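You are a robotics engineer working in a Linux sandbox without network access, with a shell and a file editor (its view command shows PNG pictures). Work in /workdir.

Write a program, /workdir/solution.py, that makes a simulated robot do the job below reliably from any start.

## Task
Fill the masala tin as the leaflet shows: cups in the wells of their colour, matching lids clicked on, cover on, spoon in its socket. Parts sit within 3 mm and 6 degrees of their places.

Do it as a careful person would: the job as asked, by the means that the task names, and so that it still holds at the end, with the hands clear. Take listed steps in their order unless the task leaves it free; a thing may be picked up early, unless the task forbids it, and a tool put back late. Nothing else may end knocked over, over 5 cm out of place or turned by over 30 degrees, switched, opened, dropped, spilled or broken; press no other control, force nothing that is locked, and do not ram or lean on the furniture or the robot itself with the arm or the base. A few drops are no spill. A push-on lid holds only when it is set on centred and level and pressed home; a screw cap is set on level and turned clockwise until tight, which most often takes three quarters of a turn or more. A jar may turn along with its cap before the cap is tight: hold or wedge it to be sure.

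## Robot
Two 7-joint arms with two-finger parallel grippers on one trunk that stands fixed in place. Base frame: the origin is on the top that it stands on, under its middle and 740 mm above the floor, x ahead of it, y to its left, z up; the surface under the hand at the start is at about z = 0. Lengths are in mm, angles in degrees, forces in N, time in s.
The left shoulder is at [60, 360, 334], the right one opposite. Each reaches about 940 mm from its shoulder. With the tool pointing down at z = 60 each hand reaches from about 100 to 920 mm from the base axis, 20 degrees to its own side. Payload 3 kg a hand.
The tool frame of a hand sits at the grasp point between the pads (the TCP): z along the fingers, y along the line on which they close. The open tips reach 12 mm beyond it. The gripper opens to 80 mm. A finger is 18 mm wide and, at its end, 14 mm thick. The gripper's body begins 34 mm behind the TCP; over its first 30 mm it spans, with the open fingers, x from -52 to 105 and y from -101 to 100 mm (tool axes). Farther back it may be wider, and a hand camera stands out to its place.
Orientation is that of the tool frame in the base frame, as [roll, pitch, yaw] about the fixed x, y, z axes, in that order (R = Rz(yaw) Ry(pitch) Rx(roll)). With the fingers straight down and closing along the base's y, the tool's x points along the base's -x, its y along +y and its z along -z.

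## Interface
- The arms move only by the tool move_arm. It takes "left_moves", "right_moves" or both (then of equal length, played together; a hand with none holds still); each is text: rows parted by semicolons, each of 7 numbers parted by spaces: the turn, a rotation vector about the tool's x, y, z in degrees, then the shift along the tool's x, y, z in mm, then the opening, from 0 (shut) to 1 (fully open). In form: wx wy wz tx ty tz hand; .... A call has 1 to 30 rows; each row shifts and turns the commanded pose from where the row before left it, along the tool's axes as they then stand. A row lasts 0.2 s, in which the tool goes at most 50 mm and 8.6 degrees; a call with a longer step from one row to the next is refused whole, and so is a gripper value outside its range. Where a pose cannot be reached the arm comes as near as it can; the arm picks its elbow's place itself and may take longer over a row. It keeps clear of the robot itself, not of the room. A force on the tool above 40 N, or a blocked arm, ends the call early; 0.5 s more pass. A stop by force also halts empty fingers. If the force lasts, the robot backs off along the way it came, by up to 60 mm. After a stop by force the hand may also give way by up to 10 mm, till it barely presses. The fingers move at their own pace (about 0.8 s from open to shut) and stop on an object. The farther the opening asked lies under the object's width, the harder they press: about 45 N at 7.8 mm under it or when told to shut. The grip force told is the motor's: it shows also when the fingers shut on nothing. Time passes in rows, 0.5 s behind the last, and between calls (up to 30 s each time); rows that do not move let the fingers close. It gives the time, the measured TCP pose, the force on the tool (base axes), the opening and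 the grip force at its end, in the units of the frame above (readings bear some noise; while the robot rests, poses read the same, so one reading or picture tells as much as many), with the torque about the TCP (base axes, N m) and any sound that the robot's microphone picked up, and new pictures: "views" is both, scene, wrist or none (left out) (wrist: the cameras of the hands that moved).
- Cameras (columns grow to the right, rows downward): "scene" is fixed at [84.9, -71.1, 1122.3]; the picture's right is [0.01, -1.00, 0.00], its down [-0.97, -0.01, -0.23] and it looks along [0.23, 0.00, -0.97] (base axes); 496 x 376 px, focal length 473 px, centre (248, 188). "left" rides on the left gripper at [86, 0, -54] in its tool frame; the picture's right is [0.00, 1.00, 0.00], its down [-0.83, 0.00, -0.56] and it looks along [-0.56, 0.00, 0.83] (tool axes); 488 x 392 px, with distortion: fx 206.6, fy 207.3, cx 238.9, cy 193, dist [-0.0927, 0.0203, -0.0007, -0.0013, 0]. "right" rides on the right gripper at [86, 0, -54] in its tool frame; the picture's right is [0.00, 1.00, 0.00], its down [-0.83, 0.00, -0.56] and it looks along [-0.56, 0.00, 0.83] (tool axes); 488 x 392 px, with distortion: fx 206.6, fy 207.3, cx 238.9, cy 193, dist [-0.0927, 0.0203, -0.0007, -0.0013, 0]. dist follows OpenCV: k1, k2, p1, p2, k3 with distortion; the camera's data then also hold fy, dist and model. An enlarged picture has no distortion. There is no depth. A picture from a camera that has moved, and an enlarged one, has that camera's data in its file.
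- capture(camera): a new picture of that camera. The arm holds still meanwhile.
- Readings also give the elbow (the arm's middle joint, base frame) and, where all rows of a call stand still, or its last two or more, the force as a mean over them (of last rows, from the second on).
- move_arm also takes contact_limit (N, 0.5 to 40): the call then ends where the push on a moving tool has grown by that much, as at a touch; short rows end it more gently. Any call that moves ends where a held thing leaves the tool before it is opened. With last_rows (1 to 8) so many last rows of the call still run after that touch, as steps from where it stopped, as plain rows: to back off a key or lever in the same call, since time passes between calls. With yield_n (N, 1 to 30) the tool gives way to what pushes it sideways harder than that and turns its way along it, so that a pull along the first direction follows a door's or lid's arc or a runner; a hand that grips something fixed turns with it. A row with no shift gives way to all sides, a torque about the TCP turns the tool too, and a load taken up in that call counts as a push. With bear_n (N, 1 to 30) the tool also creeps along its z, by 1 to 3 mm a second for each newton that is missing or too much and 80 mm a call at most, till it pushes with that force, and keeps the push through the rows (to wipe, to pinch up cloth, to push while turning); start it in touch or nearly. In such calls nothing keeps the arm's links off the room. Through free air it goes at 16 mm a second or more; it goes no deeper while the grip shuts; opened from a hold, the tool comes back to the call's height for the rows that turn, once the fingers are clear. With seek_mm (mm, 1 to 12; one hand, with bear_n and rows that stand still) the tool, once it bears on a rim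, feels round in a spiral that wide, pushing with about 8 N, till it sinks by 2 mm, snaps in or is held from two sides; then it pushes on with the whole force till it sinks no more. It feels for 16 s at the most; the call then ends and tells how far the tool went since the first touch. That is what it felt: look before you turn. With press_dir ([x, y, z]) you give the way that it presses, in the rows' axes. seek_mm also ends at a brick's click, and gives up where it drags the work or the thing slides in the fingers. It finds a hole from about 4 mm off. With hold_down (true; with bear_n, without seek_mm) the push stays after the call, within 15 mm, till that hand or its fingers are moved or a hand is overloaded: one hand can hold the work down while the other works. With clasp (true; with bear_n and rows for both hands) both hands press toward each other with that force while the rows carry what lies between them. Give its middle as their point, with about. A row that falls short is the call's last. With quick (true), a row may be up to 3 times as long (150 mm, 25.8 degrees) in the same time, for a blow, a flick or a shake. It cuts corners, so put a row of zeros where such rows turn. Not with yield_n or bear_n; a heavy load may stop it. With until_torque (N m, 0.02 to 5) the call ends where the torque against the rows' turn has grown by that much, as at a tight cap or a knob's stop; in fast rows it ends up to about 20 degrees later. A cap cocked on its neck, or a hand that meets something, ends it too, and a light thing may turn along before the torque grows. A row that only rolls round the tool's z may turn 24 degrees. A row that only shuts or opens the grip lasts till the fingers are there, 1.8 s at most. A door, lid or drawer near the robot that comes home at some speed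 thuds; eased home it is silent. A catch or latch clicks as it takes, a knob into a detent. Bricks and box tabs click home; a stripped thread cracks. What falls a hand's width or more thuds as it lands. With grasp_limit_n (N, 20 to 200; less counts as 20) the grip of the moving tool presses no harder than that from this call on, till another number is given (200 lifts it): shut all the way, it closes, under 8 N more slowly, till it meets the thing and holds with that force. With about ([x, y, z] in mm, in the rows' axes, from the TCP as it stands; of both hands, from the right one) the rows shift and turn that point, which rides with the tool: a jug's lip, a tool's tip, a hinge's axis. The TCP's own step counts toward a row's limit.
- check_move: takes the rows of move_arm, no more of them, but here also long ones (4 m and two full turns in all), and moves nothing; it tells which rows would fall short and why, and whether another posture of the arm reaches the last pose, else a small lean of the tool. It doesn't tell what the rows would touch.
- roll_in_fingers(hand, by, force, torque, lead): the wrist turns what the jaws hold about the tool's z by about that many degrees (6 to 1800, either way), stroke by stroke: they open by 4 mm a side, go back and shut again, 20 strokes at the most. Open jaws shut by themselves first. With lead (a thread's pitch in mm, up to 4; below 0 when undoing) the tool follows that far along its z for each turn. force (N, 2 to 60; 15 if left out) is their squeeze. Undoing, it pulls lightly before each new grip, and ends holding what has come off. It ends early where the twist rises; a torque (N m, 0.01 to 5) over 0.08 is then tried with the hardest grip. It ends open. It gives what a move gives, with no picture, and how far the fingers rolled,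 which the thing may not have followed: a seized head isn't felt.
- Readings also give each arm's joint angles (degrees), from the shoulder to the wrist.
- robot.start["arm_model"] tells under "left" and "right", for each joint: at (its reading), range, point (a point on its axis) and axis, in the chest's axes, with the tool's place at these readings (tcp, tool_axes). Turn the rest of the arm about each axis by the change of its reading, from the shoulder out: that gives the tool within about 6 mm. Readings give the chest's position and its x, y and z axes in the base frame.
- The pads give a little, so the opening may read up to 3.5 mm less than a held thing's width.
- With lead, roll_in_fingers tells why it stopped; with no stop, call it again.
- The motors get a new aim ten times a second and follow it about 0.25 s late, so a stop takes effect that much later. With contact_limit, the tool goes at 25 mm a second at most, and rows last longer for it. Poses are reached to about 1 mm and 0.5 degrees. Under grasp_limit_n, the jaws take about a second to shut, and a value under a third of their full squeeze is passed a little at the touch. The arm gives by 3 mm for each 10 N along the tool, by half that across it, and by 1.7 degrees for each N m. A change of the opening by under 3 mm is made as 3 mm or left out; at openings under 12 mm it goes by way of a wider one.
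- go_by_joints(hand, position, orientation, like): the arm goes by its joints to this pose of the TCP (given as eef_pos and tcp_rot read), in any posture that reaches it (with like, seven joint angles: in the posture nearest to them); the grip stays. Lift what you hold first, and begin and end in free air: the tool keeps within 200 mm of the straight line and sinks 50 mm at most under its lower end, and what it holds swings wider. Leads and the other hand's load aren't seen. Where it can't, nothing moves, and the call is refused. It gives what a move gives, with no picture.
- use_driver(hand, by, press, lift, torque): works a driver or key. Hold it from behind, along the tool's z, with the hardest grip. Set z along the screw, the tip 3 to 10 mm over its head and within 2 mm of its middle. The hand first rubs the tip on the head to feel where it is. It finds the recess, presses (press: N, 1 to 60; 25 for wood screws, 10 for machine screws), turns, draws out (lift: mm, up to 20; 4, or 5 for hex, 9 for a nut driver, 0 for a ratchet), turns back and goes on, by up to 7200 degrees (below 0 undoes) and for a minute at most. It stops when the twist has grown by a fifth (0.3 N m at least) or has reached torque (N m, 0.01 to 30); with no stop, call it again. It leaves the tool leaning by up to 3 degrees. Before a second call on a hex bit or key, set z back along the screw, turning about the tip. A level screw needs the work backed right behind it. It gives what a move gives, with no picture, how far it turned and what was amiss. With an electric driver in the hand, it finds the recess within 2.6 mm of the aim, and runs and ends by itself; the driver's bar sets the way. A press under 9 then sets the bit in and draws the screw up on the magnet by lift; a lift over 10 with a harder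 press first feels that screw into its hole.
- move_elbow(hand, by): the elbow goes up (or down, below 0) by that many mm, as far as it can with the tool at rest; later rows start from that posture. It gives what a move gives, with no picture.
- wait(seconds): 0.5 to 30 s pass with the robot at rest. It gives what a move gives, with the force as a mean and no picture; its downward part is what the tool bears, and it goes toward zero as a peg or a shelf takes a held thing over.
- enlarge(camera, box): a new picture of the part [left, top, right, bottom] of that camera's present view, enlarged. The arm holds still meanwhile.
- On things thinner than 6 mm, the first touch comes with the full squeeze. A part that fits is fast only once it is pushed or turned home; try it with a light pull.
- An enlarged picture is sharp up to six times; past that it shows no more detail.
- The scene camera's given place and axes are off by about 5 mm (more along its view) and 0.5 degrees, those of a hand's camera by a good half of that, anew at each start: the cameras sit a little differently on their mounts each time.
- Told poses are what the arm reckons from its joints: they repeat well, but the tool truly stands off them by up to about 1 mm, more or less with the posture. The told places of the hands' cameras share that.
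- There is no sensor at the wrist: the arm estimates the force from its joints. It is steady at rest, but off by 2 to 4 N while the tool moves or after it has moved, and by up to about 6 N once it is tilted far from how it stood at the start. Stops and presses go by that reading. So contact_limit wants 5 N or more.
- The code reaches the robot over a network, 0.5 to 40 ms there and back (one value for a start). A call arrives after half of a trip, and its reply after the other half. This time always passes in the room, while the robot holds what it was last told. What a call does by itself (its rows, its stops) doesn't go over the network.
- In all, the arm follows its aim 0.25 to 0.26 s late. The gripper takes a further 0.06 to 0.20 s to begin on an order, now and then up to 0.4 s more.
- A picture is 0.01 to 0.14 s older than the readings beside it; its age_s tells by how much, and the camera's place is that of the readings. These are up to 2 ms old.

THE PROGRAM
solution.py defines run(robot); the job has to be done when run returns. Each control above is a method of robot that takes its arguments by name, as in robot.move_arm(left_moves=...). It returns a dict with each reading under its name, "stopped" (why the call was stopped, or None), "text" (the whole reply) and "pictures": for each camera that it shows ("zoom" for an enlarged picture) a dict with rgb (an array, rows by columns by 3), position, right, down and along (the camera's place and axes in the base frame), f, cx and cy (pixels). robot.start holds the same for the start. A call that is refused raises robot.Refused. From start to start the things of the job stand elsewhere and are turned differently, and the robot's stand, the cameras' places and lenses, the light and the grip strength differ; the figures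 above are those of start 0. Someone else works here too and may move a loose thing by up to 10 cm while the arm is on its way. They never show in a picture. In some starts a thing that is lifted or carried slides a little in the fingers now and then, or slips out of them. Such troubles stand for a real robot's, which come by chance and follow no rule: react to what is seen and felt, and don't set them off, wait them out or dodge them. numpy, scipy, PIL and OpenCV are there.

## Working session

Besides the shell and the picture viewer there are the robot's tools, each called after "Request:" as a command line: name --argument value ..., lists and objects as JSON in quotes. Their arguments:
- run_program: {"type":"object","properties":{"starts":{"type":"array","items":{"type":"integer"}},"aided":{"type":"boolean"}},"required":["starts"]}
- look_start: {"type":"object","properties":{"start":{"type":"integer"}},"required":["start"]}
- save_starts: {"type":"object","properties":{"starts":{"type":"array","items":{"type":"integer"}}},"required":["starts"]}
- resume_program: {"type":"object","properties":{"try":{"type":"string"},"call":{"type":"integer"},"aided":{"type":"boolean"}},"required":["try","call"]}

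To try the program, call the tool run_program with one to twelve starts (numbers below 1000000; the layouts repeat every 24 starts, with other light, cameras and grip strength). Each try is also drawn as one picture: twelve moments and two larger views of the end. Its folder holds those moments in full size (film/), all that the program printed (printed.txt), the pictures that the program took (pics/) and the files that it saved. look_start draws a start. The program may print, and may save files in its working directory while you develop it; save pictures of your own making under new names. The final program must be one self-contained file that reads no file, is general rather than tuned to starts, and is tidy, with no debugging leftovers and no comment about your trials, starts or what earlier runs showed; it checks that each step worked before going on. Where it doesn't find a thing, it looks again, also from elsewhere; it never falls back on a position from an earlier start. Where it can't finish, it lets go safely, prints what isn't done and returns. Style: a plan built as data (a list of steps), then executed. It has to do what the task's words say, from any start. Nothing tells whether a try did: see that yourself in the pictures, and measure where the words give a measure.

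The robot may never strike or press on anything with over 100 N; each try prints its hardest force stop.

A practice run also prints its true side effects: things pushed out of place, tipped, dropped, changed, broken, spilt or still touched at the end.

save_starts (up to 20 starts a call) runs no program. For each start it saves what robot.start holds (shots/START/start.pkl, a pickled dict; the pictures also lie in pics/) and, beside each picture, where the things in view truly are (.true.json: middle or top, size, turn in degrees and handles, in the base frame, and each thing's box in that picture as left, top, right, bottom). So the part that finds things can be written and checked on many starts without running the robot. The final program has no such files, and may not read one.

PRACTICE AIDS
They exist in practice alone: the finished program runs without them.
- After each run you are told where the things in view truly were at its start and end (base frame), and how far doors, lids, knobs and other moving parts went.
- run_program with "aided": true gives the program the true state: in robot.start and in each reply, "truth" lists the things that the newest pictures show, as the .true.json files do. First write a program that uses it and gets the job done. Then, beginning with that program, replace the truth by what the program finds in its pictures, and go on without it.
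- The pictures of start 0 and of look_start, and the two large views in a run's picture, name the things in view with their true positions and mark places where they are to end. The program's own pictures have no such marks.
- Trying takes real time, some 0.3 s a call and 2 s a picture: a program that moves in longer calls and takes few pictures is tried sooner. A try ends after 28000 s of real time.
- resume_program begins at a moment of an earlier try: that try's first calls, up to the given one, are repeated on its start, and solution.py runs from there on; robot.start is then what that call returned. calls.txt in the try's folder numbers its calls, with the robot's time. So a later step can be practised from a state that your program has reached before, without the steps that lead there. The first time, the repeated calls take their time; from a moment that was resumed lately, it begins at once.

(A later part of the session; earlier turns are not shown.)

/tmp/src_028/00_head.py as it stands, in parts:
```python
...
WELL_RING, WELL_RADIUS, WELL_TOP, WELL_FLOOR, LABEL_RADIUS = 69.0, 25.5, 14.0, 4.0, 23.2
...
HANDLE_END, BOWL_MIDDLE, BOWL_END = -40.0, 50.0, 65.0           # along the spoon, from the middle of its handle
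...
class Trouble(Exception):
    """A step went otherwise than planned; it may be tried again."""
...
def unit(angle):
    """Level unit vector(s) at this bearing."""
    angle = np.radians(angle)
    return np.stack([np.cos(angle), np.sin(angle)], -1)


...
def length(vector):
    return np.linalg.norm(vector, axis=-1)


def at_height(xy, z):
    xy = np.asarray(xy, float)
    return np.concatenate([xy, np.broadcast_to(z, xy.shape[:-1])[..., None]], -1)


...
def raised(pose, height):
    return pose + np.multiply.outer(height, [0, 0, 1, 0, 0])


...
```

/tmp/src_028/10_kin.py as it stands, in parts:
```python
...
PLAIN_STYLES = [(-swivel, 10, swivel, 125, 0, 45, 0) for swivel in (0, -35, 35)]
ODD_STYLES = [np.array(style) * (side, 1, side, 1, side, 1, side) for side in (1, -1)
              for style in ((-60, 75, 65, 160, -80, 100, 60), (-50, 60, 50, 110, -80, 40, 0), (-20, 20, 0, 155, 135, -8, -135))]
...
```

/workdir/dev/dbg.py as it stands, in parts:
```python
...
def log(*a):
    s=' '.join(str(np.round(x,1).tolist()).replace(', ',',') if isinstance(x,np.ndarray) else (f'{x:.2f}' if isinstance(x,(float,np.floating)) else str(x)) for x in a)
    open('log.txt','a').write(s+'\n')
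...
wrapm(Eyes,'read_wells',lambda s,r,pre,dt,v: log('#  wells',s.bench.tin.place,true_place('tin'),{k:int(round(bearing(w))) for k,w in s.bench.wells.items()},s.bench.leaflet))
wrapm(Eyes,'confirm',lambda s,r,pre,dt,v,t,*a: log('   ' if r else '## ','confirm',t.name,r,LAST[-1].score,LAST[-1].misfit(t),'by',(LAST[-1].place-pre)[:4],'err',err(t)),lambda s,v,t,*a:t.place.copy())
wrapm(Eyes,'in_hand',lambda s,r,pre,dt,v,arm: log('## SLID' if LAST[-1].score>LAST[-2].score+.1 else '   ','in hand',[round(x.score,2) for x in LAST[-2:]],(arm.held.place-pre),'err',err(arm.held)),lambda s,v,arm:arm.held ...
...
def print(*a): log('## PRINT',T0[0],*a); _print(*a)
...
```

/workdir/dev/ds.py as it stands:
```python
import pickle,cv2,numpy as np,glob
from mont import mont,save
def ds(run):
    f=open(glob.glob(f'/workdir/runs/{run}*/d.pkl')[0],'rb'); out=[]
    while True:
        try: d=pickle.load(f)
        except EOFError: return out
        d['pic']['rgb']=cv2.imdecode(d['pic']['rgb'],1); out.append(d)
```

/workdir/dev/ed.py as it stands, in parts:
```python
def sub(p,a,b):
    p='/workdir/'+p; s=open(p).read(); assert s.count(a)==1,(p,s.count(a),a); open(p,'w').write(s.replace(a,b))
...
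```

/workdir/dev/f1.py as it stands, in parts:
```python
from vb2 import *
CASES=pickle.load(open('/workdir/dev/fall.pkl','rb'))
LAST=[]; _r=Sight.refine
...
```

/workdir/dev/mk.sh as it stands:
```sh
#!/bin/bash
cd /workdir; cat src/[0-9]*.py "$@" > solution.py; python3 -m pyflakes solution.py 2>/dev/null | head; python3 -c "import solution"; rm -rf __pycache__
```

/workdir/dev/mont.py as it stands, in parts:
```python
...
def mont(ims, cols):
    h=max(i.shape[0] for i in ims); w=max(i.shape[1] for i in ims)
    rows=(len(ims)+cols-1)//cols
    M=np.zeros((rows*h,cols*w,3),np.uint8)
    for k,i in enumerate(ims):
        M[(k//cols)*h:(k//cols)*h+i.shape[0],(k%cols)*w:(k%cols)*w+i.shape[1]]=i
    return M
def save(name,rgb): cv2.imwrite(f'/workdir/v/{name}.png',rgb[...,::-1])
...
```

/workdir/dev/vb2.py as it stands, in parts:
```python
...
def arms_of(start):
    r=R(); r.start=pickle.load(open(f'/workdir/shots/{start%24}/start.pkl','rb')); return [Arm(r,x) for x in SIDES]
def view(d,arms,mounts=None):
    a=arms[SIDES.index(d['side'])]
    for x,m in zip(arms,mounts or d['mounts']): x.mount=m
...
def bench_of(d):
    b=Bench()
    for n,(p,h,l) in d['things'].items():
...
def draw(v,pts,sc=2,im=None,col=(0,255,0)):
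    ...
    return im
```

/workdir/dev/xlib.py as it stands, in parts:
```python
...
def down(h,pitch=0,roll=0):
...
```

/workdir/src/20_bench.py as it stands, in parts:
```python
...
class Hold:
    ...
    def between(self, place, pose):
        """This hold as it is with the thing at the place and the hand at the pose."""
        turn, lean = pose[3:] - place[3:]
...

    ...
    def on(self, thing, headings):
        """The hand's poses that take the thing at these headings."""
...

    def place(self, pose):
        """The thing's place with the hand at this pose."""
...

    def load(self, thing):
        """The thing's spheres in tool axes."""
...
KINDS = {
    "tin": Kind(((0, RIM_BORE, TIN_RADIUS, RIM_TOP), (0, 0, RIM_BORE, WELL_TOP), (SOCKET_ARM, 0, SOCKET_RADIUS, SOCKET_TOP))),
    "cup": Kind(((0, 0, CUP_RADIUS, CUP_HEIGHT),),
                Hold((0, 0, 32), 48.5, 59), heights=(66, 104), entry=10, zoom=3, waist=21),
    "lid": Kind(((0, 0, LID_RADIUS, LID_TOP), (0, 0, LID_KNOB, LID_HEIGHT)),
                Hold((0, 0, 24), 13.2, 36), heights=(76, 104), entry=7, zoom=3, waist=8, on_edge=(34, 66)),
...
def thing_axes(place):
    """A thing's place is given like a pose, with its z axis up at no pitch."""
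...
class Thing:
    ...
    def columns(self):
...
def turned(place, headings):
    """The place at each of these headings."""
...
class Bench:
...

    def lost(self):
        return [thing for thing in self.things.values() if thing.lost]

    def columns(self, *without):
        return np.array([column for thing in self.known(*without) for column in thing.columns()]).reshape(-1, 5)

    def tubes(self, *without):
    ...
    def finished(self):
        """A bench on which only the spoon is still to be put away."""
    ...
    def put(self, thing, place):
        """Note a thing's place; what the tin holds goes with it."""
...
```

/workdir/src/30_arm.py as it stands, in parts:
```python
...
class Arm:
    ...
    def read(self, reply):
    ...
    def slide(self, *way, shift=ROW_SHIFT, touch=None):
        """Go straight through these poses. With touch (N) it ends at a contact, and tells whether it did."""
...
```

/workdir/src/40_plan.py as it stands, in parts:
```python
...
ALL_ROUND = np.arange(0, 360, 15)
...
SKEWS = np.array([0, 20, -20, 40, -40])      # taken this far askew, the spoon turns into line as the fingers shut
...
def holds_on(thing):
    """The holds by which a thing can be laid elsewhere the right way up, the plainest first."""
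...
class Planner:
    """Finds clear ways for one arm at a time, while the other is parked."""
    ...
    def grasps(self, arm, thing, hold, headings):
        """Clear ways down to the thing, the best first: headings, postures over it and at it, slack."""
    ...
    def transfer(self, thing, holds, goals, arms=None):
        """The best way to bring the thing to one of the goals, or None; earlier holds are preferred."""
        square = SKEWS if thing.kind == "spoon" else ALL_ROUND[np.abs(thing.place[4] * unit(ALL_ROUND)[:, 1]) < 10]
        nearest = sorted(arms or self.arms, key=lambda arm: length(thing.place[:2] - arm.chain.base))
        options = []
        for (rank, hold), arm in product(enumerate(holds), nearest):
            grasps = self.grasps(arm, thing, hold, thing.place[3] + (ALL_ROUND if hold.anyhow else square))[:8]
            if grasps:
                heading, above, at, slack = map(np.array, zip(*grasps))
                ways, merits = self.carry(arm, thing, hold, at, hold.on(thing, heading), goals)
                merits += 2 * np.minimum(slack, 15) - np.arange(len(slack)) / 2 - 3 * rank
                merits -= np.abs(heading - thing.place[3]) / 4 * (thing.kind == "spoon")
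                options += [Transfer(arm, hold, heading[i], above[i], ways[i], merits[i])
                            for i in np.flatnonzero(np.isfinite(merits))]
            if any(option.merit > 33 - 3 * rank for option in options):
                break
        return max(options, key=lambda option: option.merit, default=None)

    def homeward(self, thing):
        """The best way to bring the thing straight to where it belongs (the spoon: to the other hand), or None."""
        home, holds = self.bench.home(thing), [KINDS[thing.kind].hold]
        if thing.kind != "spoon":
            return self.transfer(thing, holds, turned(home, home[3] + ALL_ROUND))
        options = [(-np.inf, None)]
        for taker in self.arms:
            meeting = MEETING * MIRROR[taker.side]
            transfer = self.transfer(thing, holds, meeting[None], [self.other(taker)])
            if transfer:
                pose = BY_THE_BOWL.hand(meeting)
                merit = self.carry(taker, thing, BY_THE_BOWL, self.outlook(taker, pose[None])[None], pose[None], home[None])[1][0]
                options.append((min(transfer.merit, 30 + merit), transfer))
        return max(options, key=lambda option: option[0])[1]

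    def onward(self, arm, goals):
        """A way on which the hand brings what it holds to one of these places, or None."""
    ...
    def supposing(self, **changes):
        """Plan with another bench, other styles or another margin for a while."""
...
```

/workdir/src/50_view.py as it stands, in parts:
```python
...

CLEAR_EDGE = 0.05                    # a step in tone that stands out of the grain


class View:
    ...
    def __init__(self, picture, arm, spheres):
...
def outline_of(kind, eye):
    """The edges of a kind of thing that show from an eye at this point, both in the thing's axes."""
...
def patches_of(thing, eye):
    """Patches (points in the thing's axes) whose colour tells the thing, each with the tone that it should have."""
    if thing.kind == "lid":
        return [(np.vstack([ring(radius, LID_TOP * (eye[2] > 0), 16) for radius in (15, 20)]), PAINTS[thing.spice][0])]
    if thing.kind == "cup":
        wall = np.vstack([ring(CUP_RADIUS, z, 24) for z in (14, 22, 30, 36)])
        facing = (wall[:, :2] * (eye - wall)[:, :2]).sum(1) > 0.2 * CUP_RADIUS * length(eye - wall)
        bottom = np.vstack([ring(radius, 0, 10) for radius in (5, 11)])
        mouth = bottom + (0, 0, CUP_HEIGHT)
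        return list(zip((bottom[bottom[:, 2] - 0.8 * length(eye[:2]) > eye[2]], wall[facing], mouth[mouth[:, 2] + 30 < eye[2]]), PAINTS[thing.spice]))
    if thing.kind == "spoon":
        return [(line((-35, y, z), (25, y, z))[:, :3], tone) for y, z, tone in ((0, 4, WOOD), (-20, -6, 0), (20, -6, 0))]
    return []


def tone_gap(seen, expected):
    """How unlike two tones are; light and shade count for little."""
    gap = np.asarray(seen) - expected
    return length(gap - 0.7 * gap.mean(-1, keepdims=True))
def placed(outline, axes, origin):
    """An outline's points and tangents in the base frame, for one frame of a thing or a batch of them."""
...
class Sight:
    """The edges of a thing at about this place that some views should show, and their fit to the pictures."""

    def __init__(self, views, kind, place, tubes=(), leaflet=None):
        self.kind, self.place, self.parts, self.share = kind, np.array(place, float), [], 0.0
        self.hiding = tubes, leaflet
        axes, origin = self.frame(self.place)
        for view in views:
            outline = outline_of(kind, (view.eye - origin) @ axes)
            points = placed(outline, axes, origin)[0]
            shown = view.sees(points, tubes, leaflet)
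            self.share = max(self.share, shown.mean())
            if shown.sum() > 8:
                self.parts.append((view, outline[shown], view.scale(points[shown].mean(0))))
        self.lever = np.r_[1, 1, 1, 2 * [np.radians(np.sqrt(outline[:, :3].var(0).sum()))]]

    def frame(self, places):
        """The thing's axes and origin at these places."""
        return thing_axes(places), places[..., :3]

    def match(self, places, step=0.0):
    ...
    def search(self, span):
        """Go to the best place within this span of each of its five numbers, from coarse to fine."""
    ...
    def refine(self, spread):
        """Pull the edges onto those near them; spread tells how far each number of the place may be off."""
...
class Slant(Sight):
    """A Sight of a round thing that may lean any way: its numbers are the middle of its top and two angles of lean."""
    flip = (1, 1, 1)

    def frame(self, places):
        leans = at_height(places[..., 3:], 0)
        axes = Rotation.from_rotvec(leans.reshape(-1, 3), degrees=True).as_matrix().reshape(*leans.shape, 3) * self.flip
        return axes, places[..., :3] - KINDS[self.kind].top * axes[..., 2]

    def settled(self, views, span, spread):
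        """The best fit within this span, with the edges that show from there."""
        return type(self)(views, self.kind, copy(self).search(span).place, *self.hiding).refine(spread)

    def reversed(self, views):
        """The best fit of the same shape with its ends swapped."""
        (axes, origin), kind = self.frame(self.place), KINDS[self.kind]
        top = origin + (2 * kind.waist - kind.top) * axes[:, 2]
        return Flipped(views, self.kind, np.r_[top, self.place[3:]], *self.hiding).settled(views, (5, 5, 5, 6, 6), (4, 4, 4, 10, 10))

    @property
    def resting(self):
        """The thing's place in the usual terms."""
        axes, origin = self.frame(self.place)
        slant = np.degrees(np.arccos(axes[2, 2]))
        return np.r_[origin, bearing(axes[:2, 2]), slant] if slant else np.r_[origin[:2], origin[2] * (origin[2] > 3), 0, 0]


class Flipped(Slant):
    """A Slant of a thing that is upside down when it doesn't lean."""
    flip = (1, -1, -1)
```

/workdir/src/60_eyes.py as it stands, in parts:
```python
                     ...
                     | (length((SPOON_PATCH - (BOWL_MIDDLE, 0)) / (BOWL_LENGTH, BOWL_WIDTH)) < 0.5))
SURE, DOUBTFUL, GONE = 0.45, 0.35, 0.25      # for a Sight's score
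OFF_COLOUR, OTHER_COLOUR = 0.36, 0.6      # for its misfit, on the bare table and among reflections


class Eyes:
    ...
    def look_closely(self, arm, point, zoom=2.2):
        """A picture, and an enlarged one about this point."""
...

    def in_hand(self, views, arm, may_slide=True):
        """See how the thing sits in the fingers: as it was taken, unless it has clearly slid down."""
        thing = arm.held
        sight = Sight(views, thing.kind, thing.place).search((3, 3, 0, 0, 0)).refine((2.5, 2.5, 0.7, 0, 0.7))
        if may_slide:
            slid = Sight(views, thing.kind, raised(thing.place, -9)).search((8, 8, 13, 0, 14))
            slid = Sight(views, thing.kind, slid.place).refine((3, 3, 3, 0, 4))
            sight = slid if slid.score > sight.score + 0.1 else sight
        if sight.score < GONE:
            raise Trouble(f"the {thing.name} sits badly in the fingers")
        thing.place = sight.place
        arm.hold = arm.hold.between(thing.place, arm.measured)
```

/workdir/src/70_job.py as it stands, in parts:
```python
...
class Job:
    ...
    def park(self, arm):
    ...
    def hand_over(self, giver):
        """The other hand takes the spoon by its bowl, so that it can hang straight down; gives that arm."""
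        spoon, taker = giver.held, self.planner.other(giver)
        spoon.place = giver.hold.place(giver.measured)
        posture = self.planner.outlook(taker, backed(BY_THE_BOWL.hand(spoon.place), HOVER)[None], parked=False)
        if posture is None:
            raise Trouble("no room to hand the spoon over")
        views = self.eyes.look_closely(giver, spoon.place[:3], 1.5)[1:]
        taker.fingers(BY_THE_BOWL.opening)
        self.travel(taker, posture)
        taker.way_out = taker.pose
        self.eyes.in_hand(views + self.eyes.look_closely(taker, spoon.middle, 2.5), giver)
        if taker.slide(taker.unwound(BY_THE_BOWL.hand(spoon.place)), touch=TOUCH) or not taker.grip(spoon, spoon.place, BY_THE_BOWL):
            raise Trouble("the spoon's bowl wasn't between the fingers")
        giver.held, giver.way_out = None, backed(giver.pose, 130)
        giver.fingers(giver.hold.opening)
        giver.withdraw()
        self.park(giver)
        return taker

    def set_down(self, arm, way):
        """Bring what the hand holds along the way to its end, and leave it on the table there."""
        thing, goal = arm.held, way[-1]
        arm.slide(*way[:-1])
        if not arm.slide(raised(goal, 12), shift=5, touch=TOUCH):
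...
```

View /workdir/v/a.png

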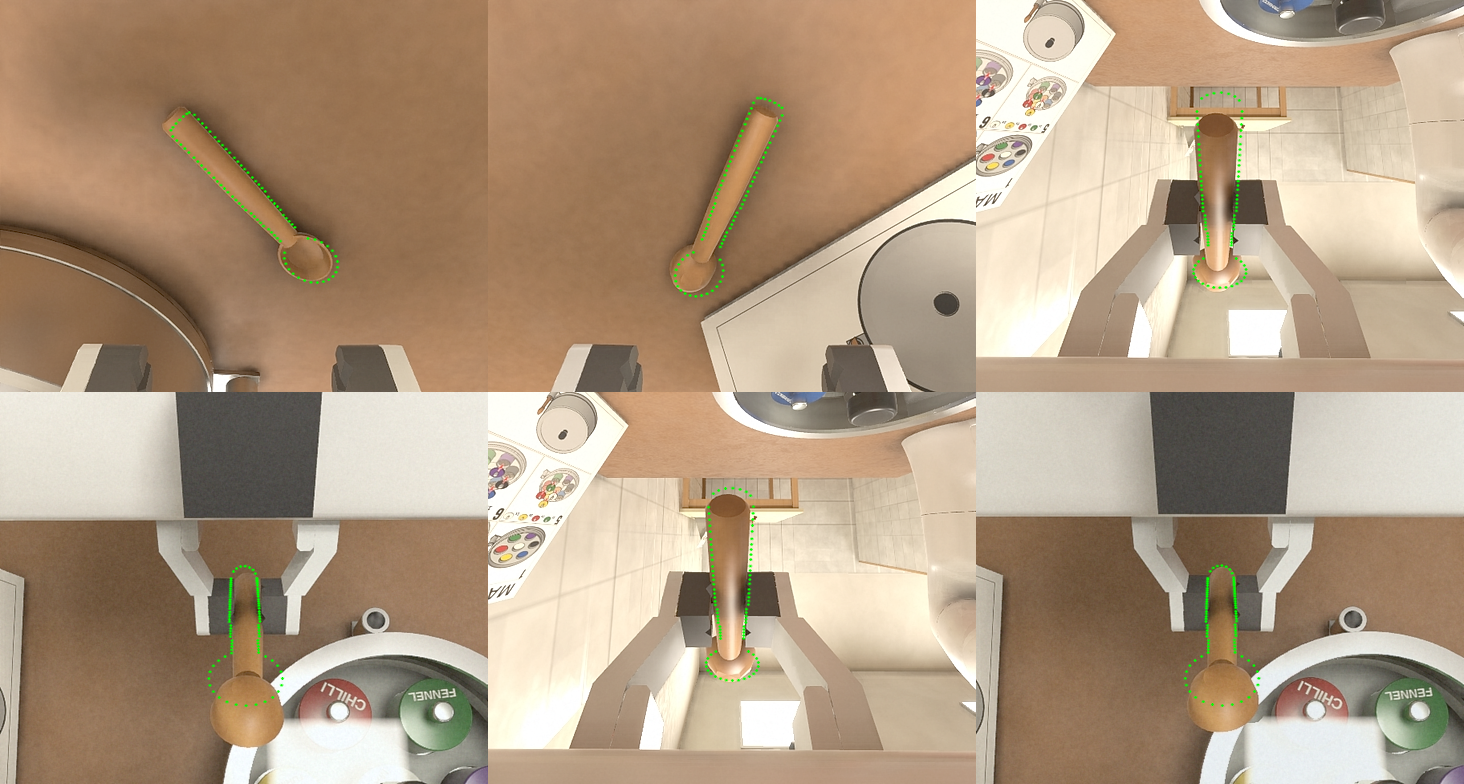

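```bash
cd /workdir && cat > dev/s2.py <<'EOF'
from vb2 import *
class FaceDown(Sight):
    def frame(self,places): return thing_axes(places)*(1,-1,-1),places[...,:3]
def test(D,idx,A,ims=None):
    V=[]
    for i in idx:
        v=view(D[i],A)
        if D[i]['zoom']: v.tone-=D[i-1]['cast']
        V.append(v)
    p=D[idx[-1]]['things']['spoon'][0]; out=[]
    for M in (Sight,FaceDown):
        s=M(V,'spoon',p).search((3,3,0,0,0)).refine((2.5,2.5,.7,0,.7))
        t=M(V,'spoon',raised(p,-9)).search((8,8,13,0,14)); t=M(V,'spoon',t.place).refine((3,3,3,0,4))
        for x in (s,t):
            q=x.place[:3]+thing_axes(x.place)@(12.5,0,0)
            out.append(f"{x.score:.2f} {np.round(x.place-p,0)[[0,1,2,4]]}")
    print(idx[0],D[idx[0]]['truth']['spoon']['tilt'],' | '.join(out))
    if ims is not None:
        for v in (V[0],V[-1]):
            ax,o=t.frame(t.place); ims.append(draw(v,placed(outline_of('spoon',(v.eye-o)@ax),ax,o)[0],1))
D=dict((d['n'],d) for d in pickle.load(open('/tmp/sp36.pkl','rb'))); A=arms_of(36); ims=[]
for idx in ([168,169,170],[175,176,177],[182,183,184],[185,186]): test(D,idx,A,ims)
save('a',mont(ims,4))
import re
for run in sorted(glob.glob('/workdir/runs/02[59]*')):
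    L=open(run+'/log.txt').read().split('\n'); ks=[i for i,l in enumerate(L) if 'in hand' in l and ('tilt 4' in l and 'yaw' in l)]
    if not ks or '029_start36' in run: continue
    D=ds(run.split('/')[-1]); A=arms_of(int(run.split('start')[1]))
    for k in ks:
        n=int([l for l in L[:k] if 'pic' in l][-1].split()[-1]); test(D,[n-2,n-1,n],A)
EOF
dev/py s2.py
```

```text
168 47 0.26 [-1.  3. -0. -0.] | 0.40 [-2.  2. -5. 11.] | 0.36 [-1.  3.  0.  0.] | 0.48 [-1.  6.  3.  3.]
175 46 0.29 [0. 1. 0. 0.] | 0.44 [ -0.   1. -10.   7.] | 0.47 [-0.  2.  1.  1.] | 0.44 [-0. -0. -7.  4.]
182 47 0.32 [-0.  1. -1.  1.] | 0.44 [-1.  2. -6.  6.] | 0.41 [-0.  1.  0.  0.] | 0.49 [-0.  3.  2.  2.]
185 5 0.63 [-1.  2.  0.  0.] | 0.68 [-1.  5.  5. -4.] | 0.60 [-1.  2.  0. -0.] | 0.69 [-1.  6.  5. -7.]
121 45 0.35 [ 0. -3. -0. -0.] | 0.38 [  0.  -5. -10.  -2.] | 0.26 [-0.  4. -0. -0.] | 0.41 [  0.  -5.  -7. -17.]
117 45 0.60 [-0.  1.  1. -1.] | 0.61 [-0.  2.  1. -1.] | 0.51 [-0. -3.  1. -0.] | 0.59 [-0. -0.  2. -4.]
128 45 0.65 [-0. -3. -1. -1.] | 0.69 [-0. -3. -1. -1.] | 0.49 [-0. -3. -1. -1.] | 0.62 [-0. -4. -0. -4.]
126 45 0.64 [-1. -2. -1. -1.] | 0.64 [-1. -2. -1. -1.] | 0.50 [-1. -3. -0. -0.] | 0.63 [-1. -3. -0. -4.]
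126 45 0.59 [-0. -1. -0. -1.] | 0.54 [ -0.  -6. -12.   1.] | 0.46 [-0. -3. -0. -0.] | 0.57 [-0. -3.  0. -4.]
179 45 0.58 [-0. -3. -1. -1.] | 0.54 [-0. -3. -1. -1.] | 0.39 [-0. -3. -0. -1.] | 0.53 [-0. -5. -0. -4.]
```

View /workdir/v/a.png

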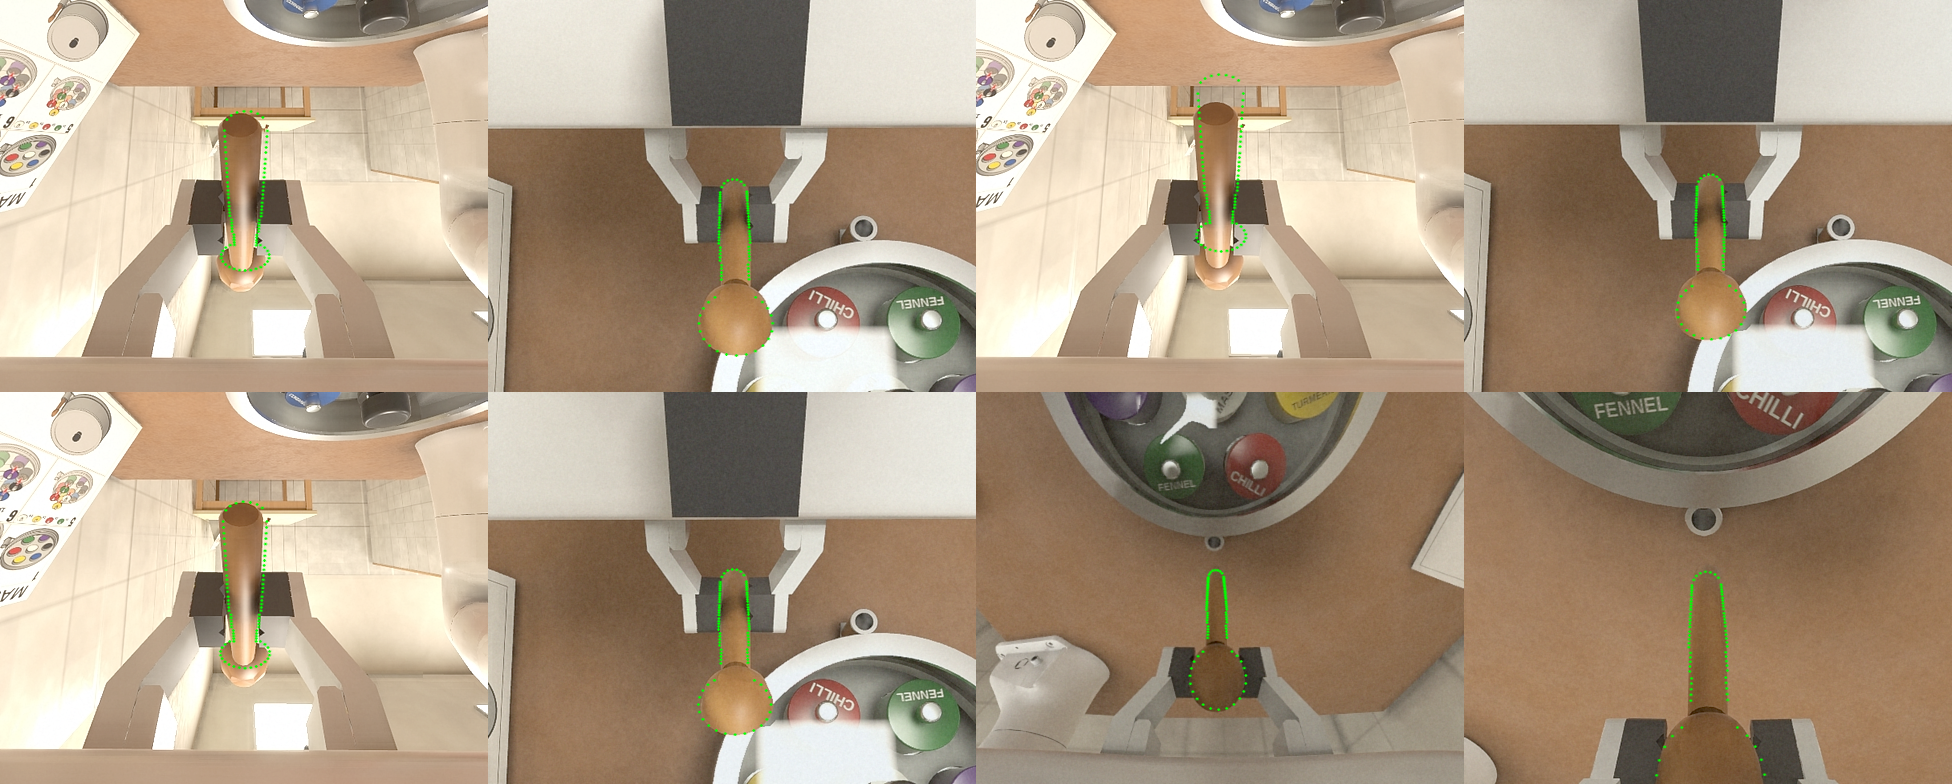

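```bash
cd /workdir && cat > /tmp/e2.py <<'EOF'
import sys; sys.path.insert(0,'/workdir/dev')
from ed import *
# flipped as a parameter
sub('src/50_view.py','''    def __init__(self, views, kind, place, tubes=(), leaflet=None):
        self.kind, self.place, self.parts, self.share = kind, np.array(place, float), [], 0.0
        self.hiding = tubes, leaflet
''','''    def __init__(self, views, kind, place, tubes=(), leaflet=None, flipped=False):
        self.kind, self.place, self.parts, self.share = kind, np.array(place, float), [], 0.0
        self.hiding, self.flipped = (tubes, leaflet), flipped
''')
sub('src/50_view.py','''        return thing_axes(places), places[..., :3]
''','''        return thing_axes(places) * (FLIP if self.flipped else 1), places[..., :3]
''')
sub('src/50_view.py','''two angles of lean."""
    flip = (1, 1, 1)
''','''two angles of lean."""
''')
sub('src/50_view.py','''.reshape(*leans.shape, 3) * self.flip
''','''.reshape(*leans.shape, 3)
        axes = axes * (FLIP if self.flipped else 1)
''')
sub('src/50_view.py','''        return type(self)(views, self.kind, copy(self).search(span).place, *self.hiding).refine(spread)''','''        return Slant(views, self.kind, copy(self).search(span).place, *self.hiding, self.flipped).refine(spread)''')
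sub('src/50_view.py','''        return Flipped(views, self.kind, np.r_[top, self.place[3:]], *self.hiding).settled(views, (5, 5, 5, 6, 6), (4, 4, 4, 10, 10))''','''        guess = Slant(views, self.kind, np.r_[top, self.place[3:]], *self.hiding, flipped=True)
        return guess.settled(views, (5, 5, 5, 6, 6), (4, 4, 4, 10, 10))''')
sub('src/50_view.py','''class Flipped(Slant):
    """A Slant of a thing that is upside down when it doesn't lean."""
    flip = (1, -1, -1)


''','')
sub('src/50_view.py','''out of the grain
''','''out of the grain
FLIP = (1, -1, -1)                   # turns a thing's axes upside down
''')
between('src/60_eyes.py','    def in_hand(self',None,'''    def in_hand(self, views, arm, may_slide=True):
        """See how the thing sits in the fingers: as it was taken, unless it has clearly slid down. Tells if it is face down."""
        thing = arm.held
        sight = max((Sight(views, thing.kind, thing.place, flipped=flipped).search((3, 3, 0, 0, 0)).refine((2.5, 2.5, 0.7, 0, 0.7))
                     for flipped in {False, thing.kind == "spoon"}), key=lambda sight: sight.score - 0.04 * sight.flipped)
        if may_slide:
            slid = Sight(views, thing.kind, raised(thing.place, -9), flipped=sight.flipped).search((8, 8, 13, 0, 14))
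            slid = Sight(views, thing.kind, slid.place, flipped=sight.flipped).refine((3, 3, 3, 0, 4))
            sight = slid if slid.score > sight.score + 0.1 else sight
        if sight.score < GONE:
            raise Trouble(f"the {thing.name} sits badly in the fingers")
        thing.place = sight.place
        arm.hold = arm.hold.between(thing.place, arm.measured)
        return sight.flipped


''')
sub('src/70_job.py','''so that it can hang straight down; gives that arm."""''','''so that it can hang straight down; gives that arm and its way on."""''')
sub('src/70_job.py','''        self.eyes.in_hand(views + self.eyes.look_closely(taker''','''        face_down = self.eyes.in_hand(views + self.eyes.look_closely(taker''')
sub('src/70_job.py','''        self.park(giver)
        return taker
''','''        self.park(giver)
        home = self.bench.home(spoon)
        way = self.planner.onward(taker, turned(home, [home[3] + 180 * face_down]))
        if way is None:
            raise Trouble("no way on with the spoon")
        return taker, way
''')
sub('src/70_job.py','''        if thing.kind == "spoon":
            arm.slide(*way)
            arm = self.hand_over(arm)
            way = self.planner.onward(arm, self.bench.home(thing)[None])
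            if way is None:
                raise Trouble("no way on with the spoon")
        return arm, way
''','''        if thing.kind != "spoon":
            return arm, way
        arm.slide(*way)
        return self.hand_over(arm)
''')
# rivals
sub('src/60_eyes.py','''        if thing.kind == "spoon":
            reverse = sight.place + (*(BOWL_END + HANDLE_END) * unit(sight.place[3]), 0, 180, 0)
            thing.lost |= self.sight(views, thing, reverse).search((span, span, 0, turn, 0)).score > sight.score
''','''        for place in look_alikes(thing.kind, sight.place) if sight.score < PLAIN else ():
            thing.lost |= self.sight(views, thing, place).search((span, span, 0, turn, 0)).score > sight.score
''')
sub('src/60_eyes.py','''SURE, DOUBTFUL, GONE = 0.45, 0.35, 0.25      # for a Sight's score
OFF_COLOUR, OTHER_COLOUR = 0.36, 0.6      # for its misfit, on the bare table and among reflections

''','''PLAIN, SURE, DOUBTFUL, GONE = 0.7, 0.45, 0.35, 0.25      # for a Sight's score
OFF_COLOUR, OTHER_COLOUR = 0.36, 0.6      # for its misfit, on the bare table and among reflections


def look_alikes(kind, place):
    """Other places at which a thing shows many of the same edges: the spoon end for end, the tin a well further on."""
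    if kind == "spoon":
        return [place + (*(BOWL_END + HANDLE_END) * unit(place[3]), 0, 180, 0)]
    return [place + (*WELL_RING * unit(place[3] + turn), 0, 0, 0) for turn in range(30, 360, 60) if kind == "tin"]

''')
# askew
sub('src/40_plan.py','''        square = SKEWS if thing.kind == "spoon" else ALL_ROUND[np.abs(thing.place[4] * unit(ALL_ROUND)[:, 1]) < 10]
''','''        askew = np.abs(np.radians(thing.place[4]) * unit(ALL_ROUND)[:, 1]) * KINDS[thing.kind].columns[0][2]
        square = SKEWS if thing.kind == "spoon" else ALL_ROUND[askew < 4.4]
''')
# hidden tin
sub('src/20_bench.py','''    def lost(self):
        return [thing for thing in self.things.values() if thing.lost]
''','''    def lost(self):
        """The things to look for; the tin has to wait while the cover lies askew on it."""
        cover = self.things["cover"]
        hidden = not (cover.lost or cover.home) and cover.place[2] > 12 and length((cover.place - self.tin.place)[:2]) < 200
        return [thing for thing in self.things.values() if thing.lost and not (hidden and thing is self.tin)]
''')
EOF
python3 /tmp/e2.py; tail -c 200 src/55_chart.py | od -c | tail -3; sed -i 's/lambda s,r,pre,dt,v,arm: log(.## SLID. if LAST\[-1\].score>LAST\[-2\].score+.1 else .   .,.in hand.,\[round(x.score,2) for x in LAST\[-2:\]\]/lambda s,r,pre,dt,v,arm: log("## SLID" if r or abs(arm.held.place-pre)[[2,4]].max()>3 else "   ","in hand",r,[round(x.score,2) for x in LAST[-3:]]/' dev/dbg.py; sed -i "s/lambda s,r,pre,dt,v,t,\*a: log('   ' if r else '## ','confirm'/lambda s,r,pre,dt,v,t,*a: log('   ' if r else '## ','confirm'/" dev/dbg.py; grep -n in_hand dev/dbg.py | cut -c1-200
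cat > dev/s3.py <<'EOF'
from vb2 import *
import os
rng=np.random.default_rng(0)
for run in ('029_start28','029_start36','029_start38','029_start27','029_start34'):
    f=f'/tmp/last_{run}.pkl'
    if not os.path.exists(f):
        D=ds(run); d=[d for d in D if d['tag'].startswith('cover')][0]; e=[d for d in D if d['tag'].startswith('find')][-1]
        for x in (d,e): x.pop('pic')
        pickle.dump((d,e),open(f,'wb'))
    d,e=pickle.load(open(f,'rb')); b=bench_of(d).finished(); P=Planner(arms_of(int(run[9:])),b); sp=b.things['spoon']
    res=[]
    for p0 in (d['things']['spoon'][0],e['things']['spoon'][0]):
        n=bad=0
        while n<14:
            p=p0+np.r_[rng.uniform(30,100)*unit(rng.uniform(0,360)),0,rng.uniform(-30,30),0]; b.put(sp,p)
            c=np.array(sp.columns()); o=b.columns(sp)
            gap=(length(c[:,None,:2]-o[:,:2])-c[:,None,3]-o[:,3]).min(); lg=b.leaflet.gap(at_height(at_height(c[:,:2],0),0)-(0,0,0,-8)).min()
            if min(gap,lg)<15: continue
            n+=1
            with P.supposing(styles=PLAIN_STYLES+ODD_STYLES,margin=12):
                ok=any(P.grasps(a,sp,h,p[3]+SKEWS) for h in holds_on(sp) for a in P.arms)
            if not ok: res.append((round(gap),round(lg)))
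        res.append('|')
    print(run,d['things']['spoon'][0][[0,1,3]],b.tin.place[:2],res,flush=True)
EOF
dev/py s3.py
```

```text
0000260       -   b   e   s   t   [   c   e   l   l   ]   )   [   :   m
0000300   o   s   t   ]   ]  \n  \n  \n
0000310
61:wrapm(Eyes,'in_hand',lambda s,r,pre,dt,v,arm: log("## SLID" if r or abs(arm.held.place-pre)[[2,4]].max()>3 else "   ","in hand",r,[round(x.score,2) for x in LAST[-3:]],(arm.held.place-pre),'err',erTraceback (most recent call last):
  File "/workdir/dev/s3.py", line 15, in <module>
    p=p0+np.r_[rng.uniform(30,100)*unit(rng.uniform(0,360)),0,rng.uniform(-30,30),0]; b.put(sp,p)
      ~~^~~~~~~~~~~~~~~~~~~~~~~~~~~~~~~~~~~~~~~~~~~~~~~~~~~~~~~~~~~~~~~~~~~~~~~~~~~~
TypeError: unsupported operand type(s) for +: 'NoneType' and 'float'
```

```bash
cd /workdir && rm -f /tmp/last_029*; sed -i "s/e=\[d for d in D if d\['tag'\].startswith('find')\]\[-1\]/e=[d for d in D if not d['tag'].startswith('find')][0]/" dev/s3.py && time dev/py s3.py
```

```text
029_start28 [315.6 115.3 360. ] [ 300.  -178.7] ['|', '|']
029_start36 [500.1 -62.9 225.1] [353.6  57.3] ['|', '|']
029_start38 [500. 100. 225.] [350.6 209.5] ['|', '|']
029_start27 [530.6  33.9 270.2] [350.2 109.7] [(17, 98), '|', '|']
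029_start34 [559.2 212.9 449.9] [ 368.  -187.9] ['|', (18, 74), '|']
real	0m22.782s
user	0m16.837s
sys	0m0.715s
```

```bash
cd /workdir && dev/mk.sh dev/dbg.py
```

```text
(no output)
```

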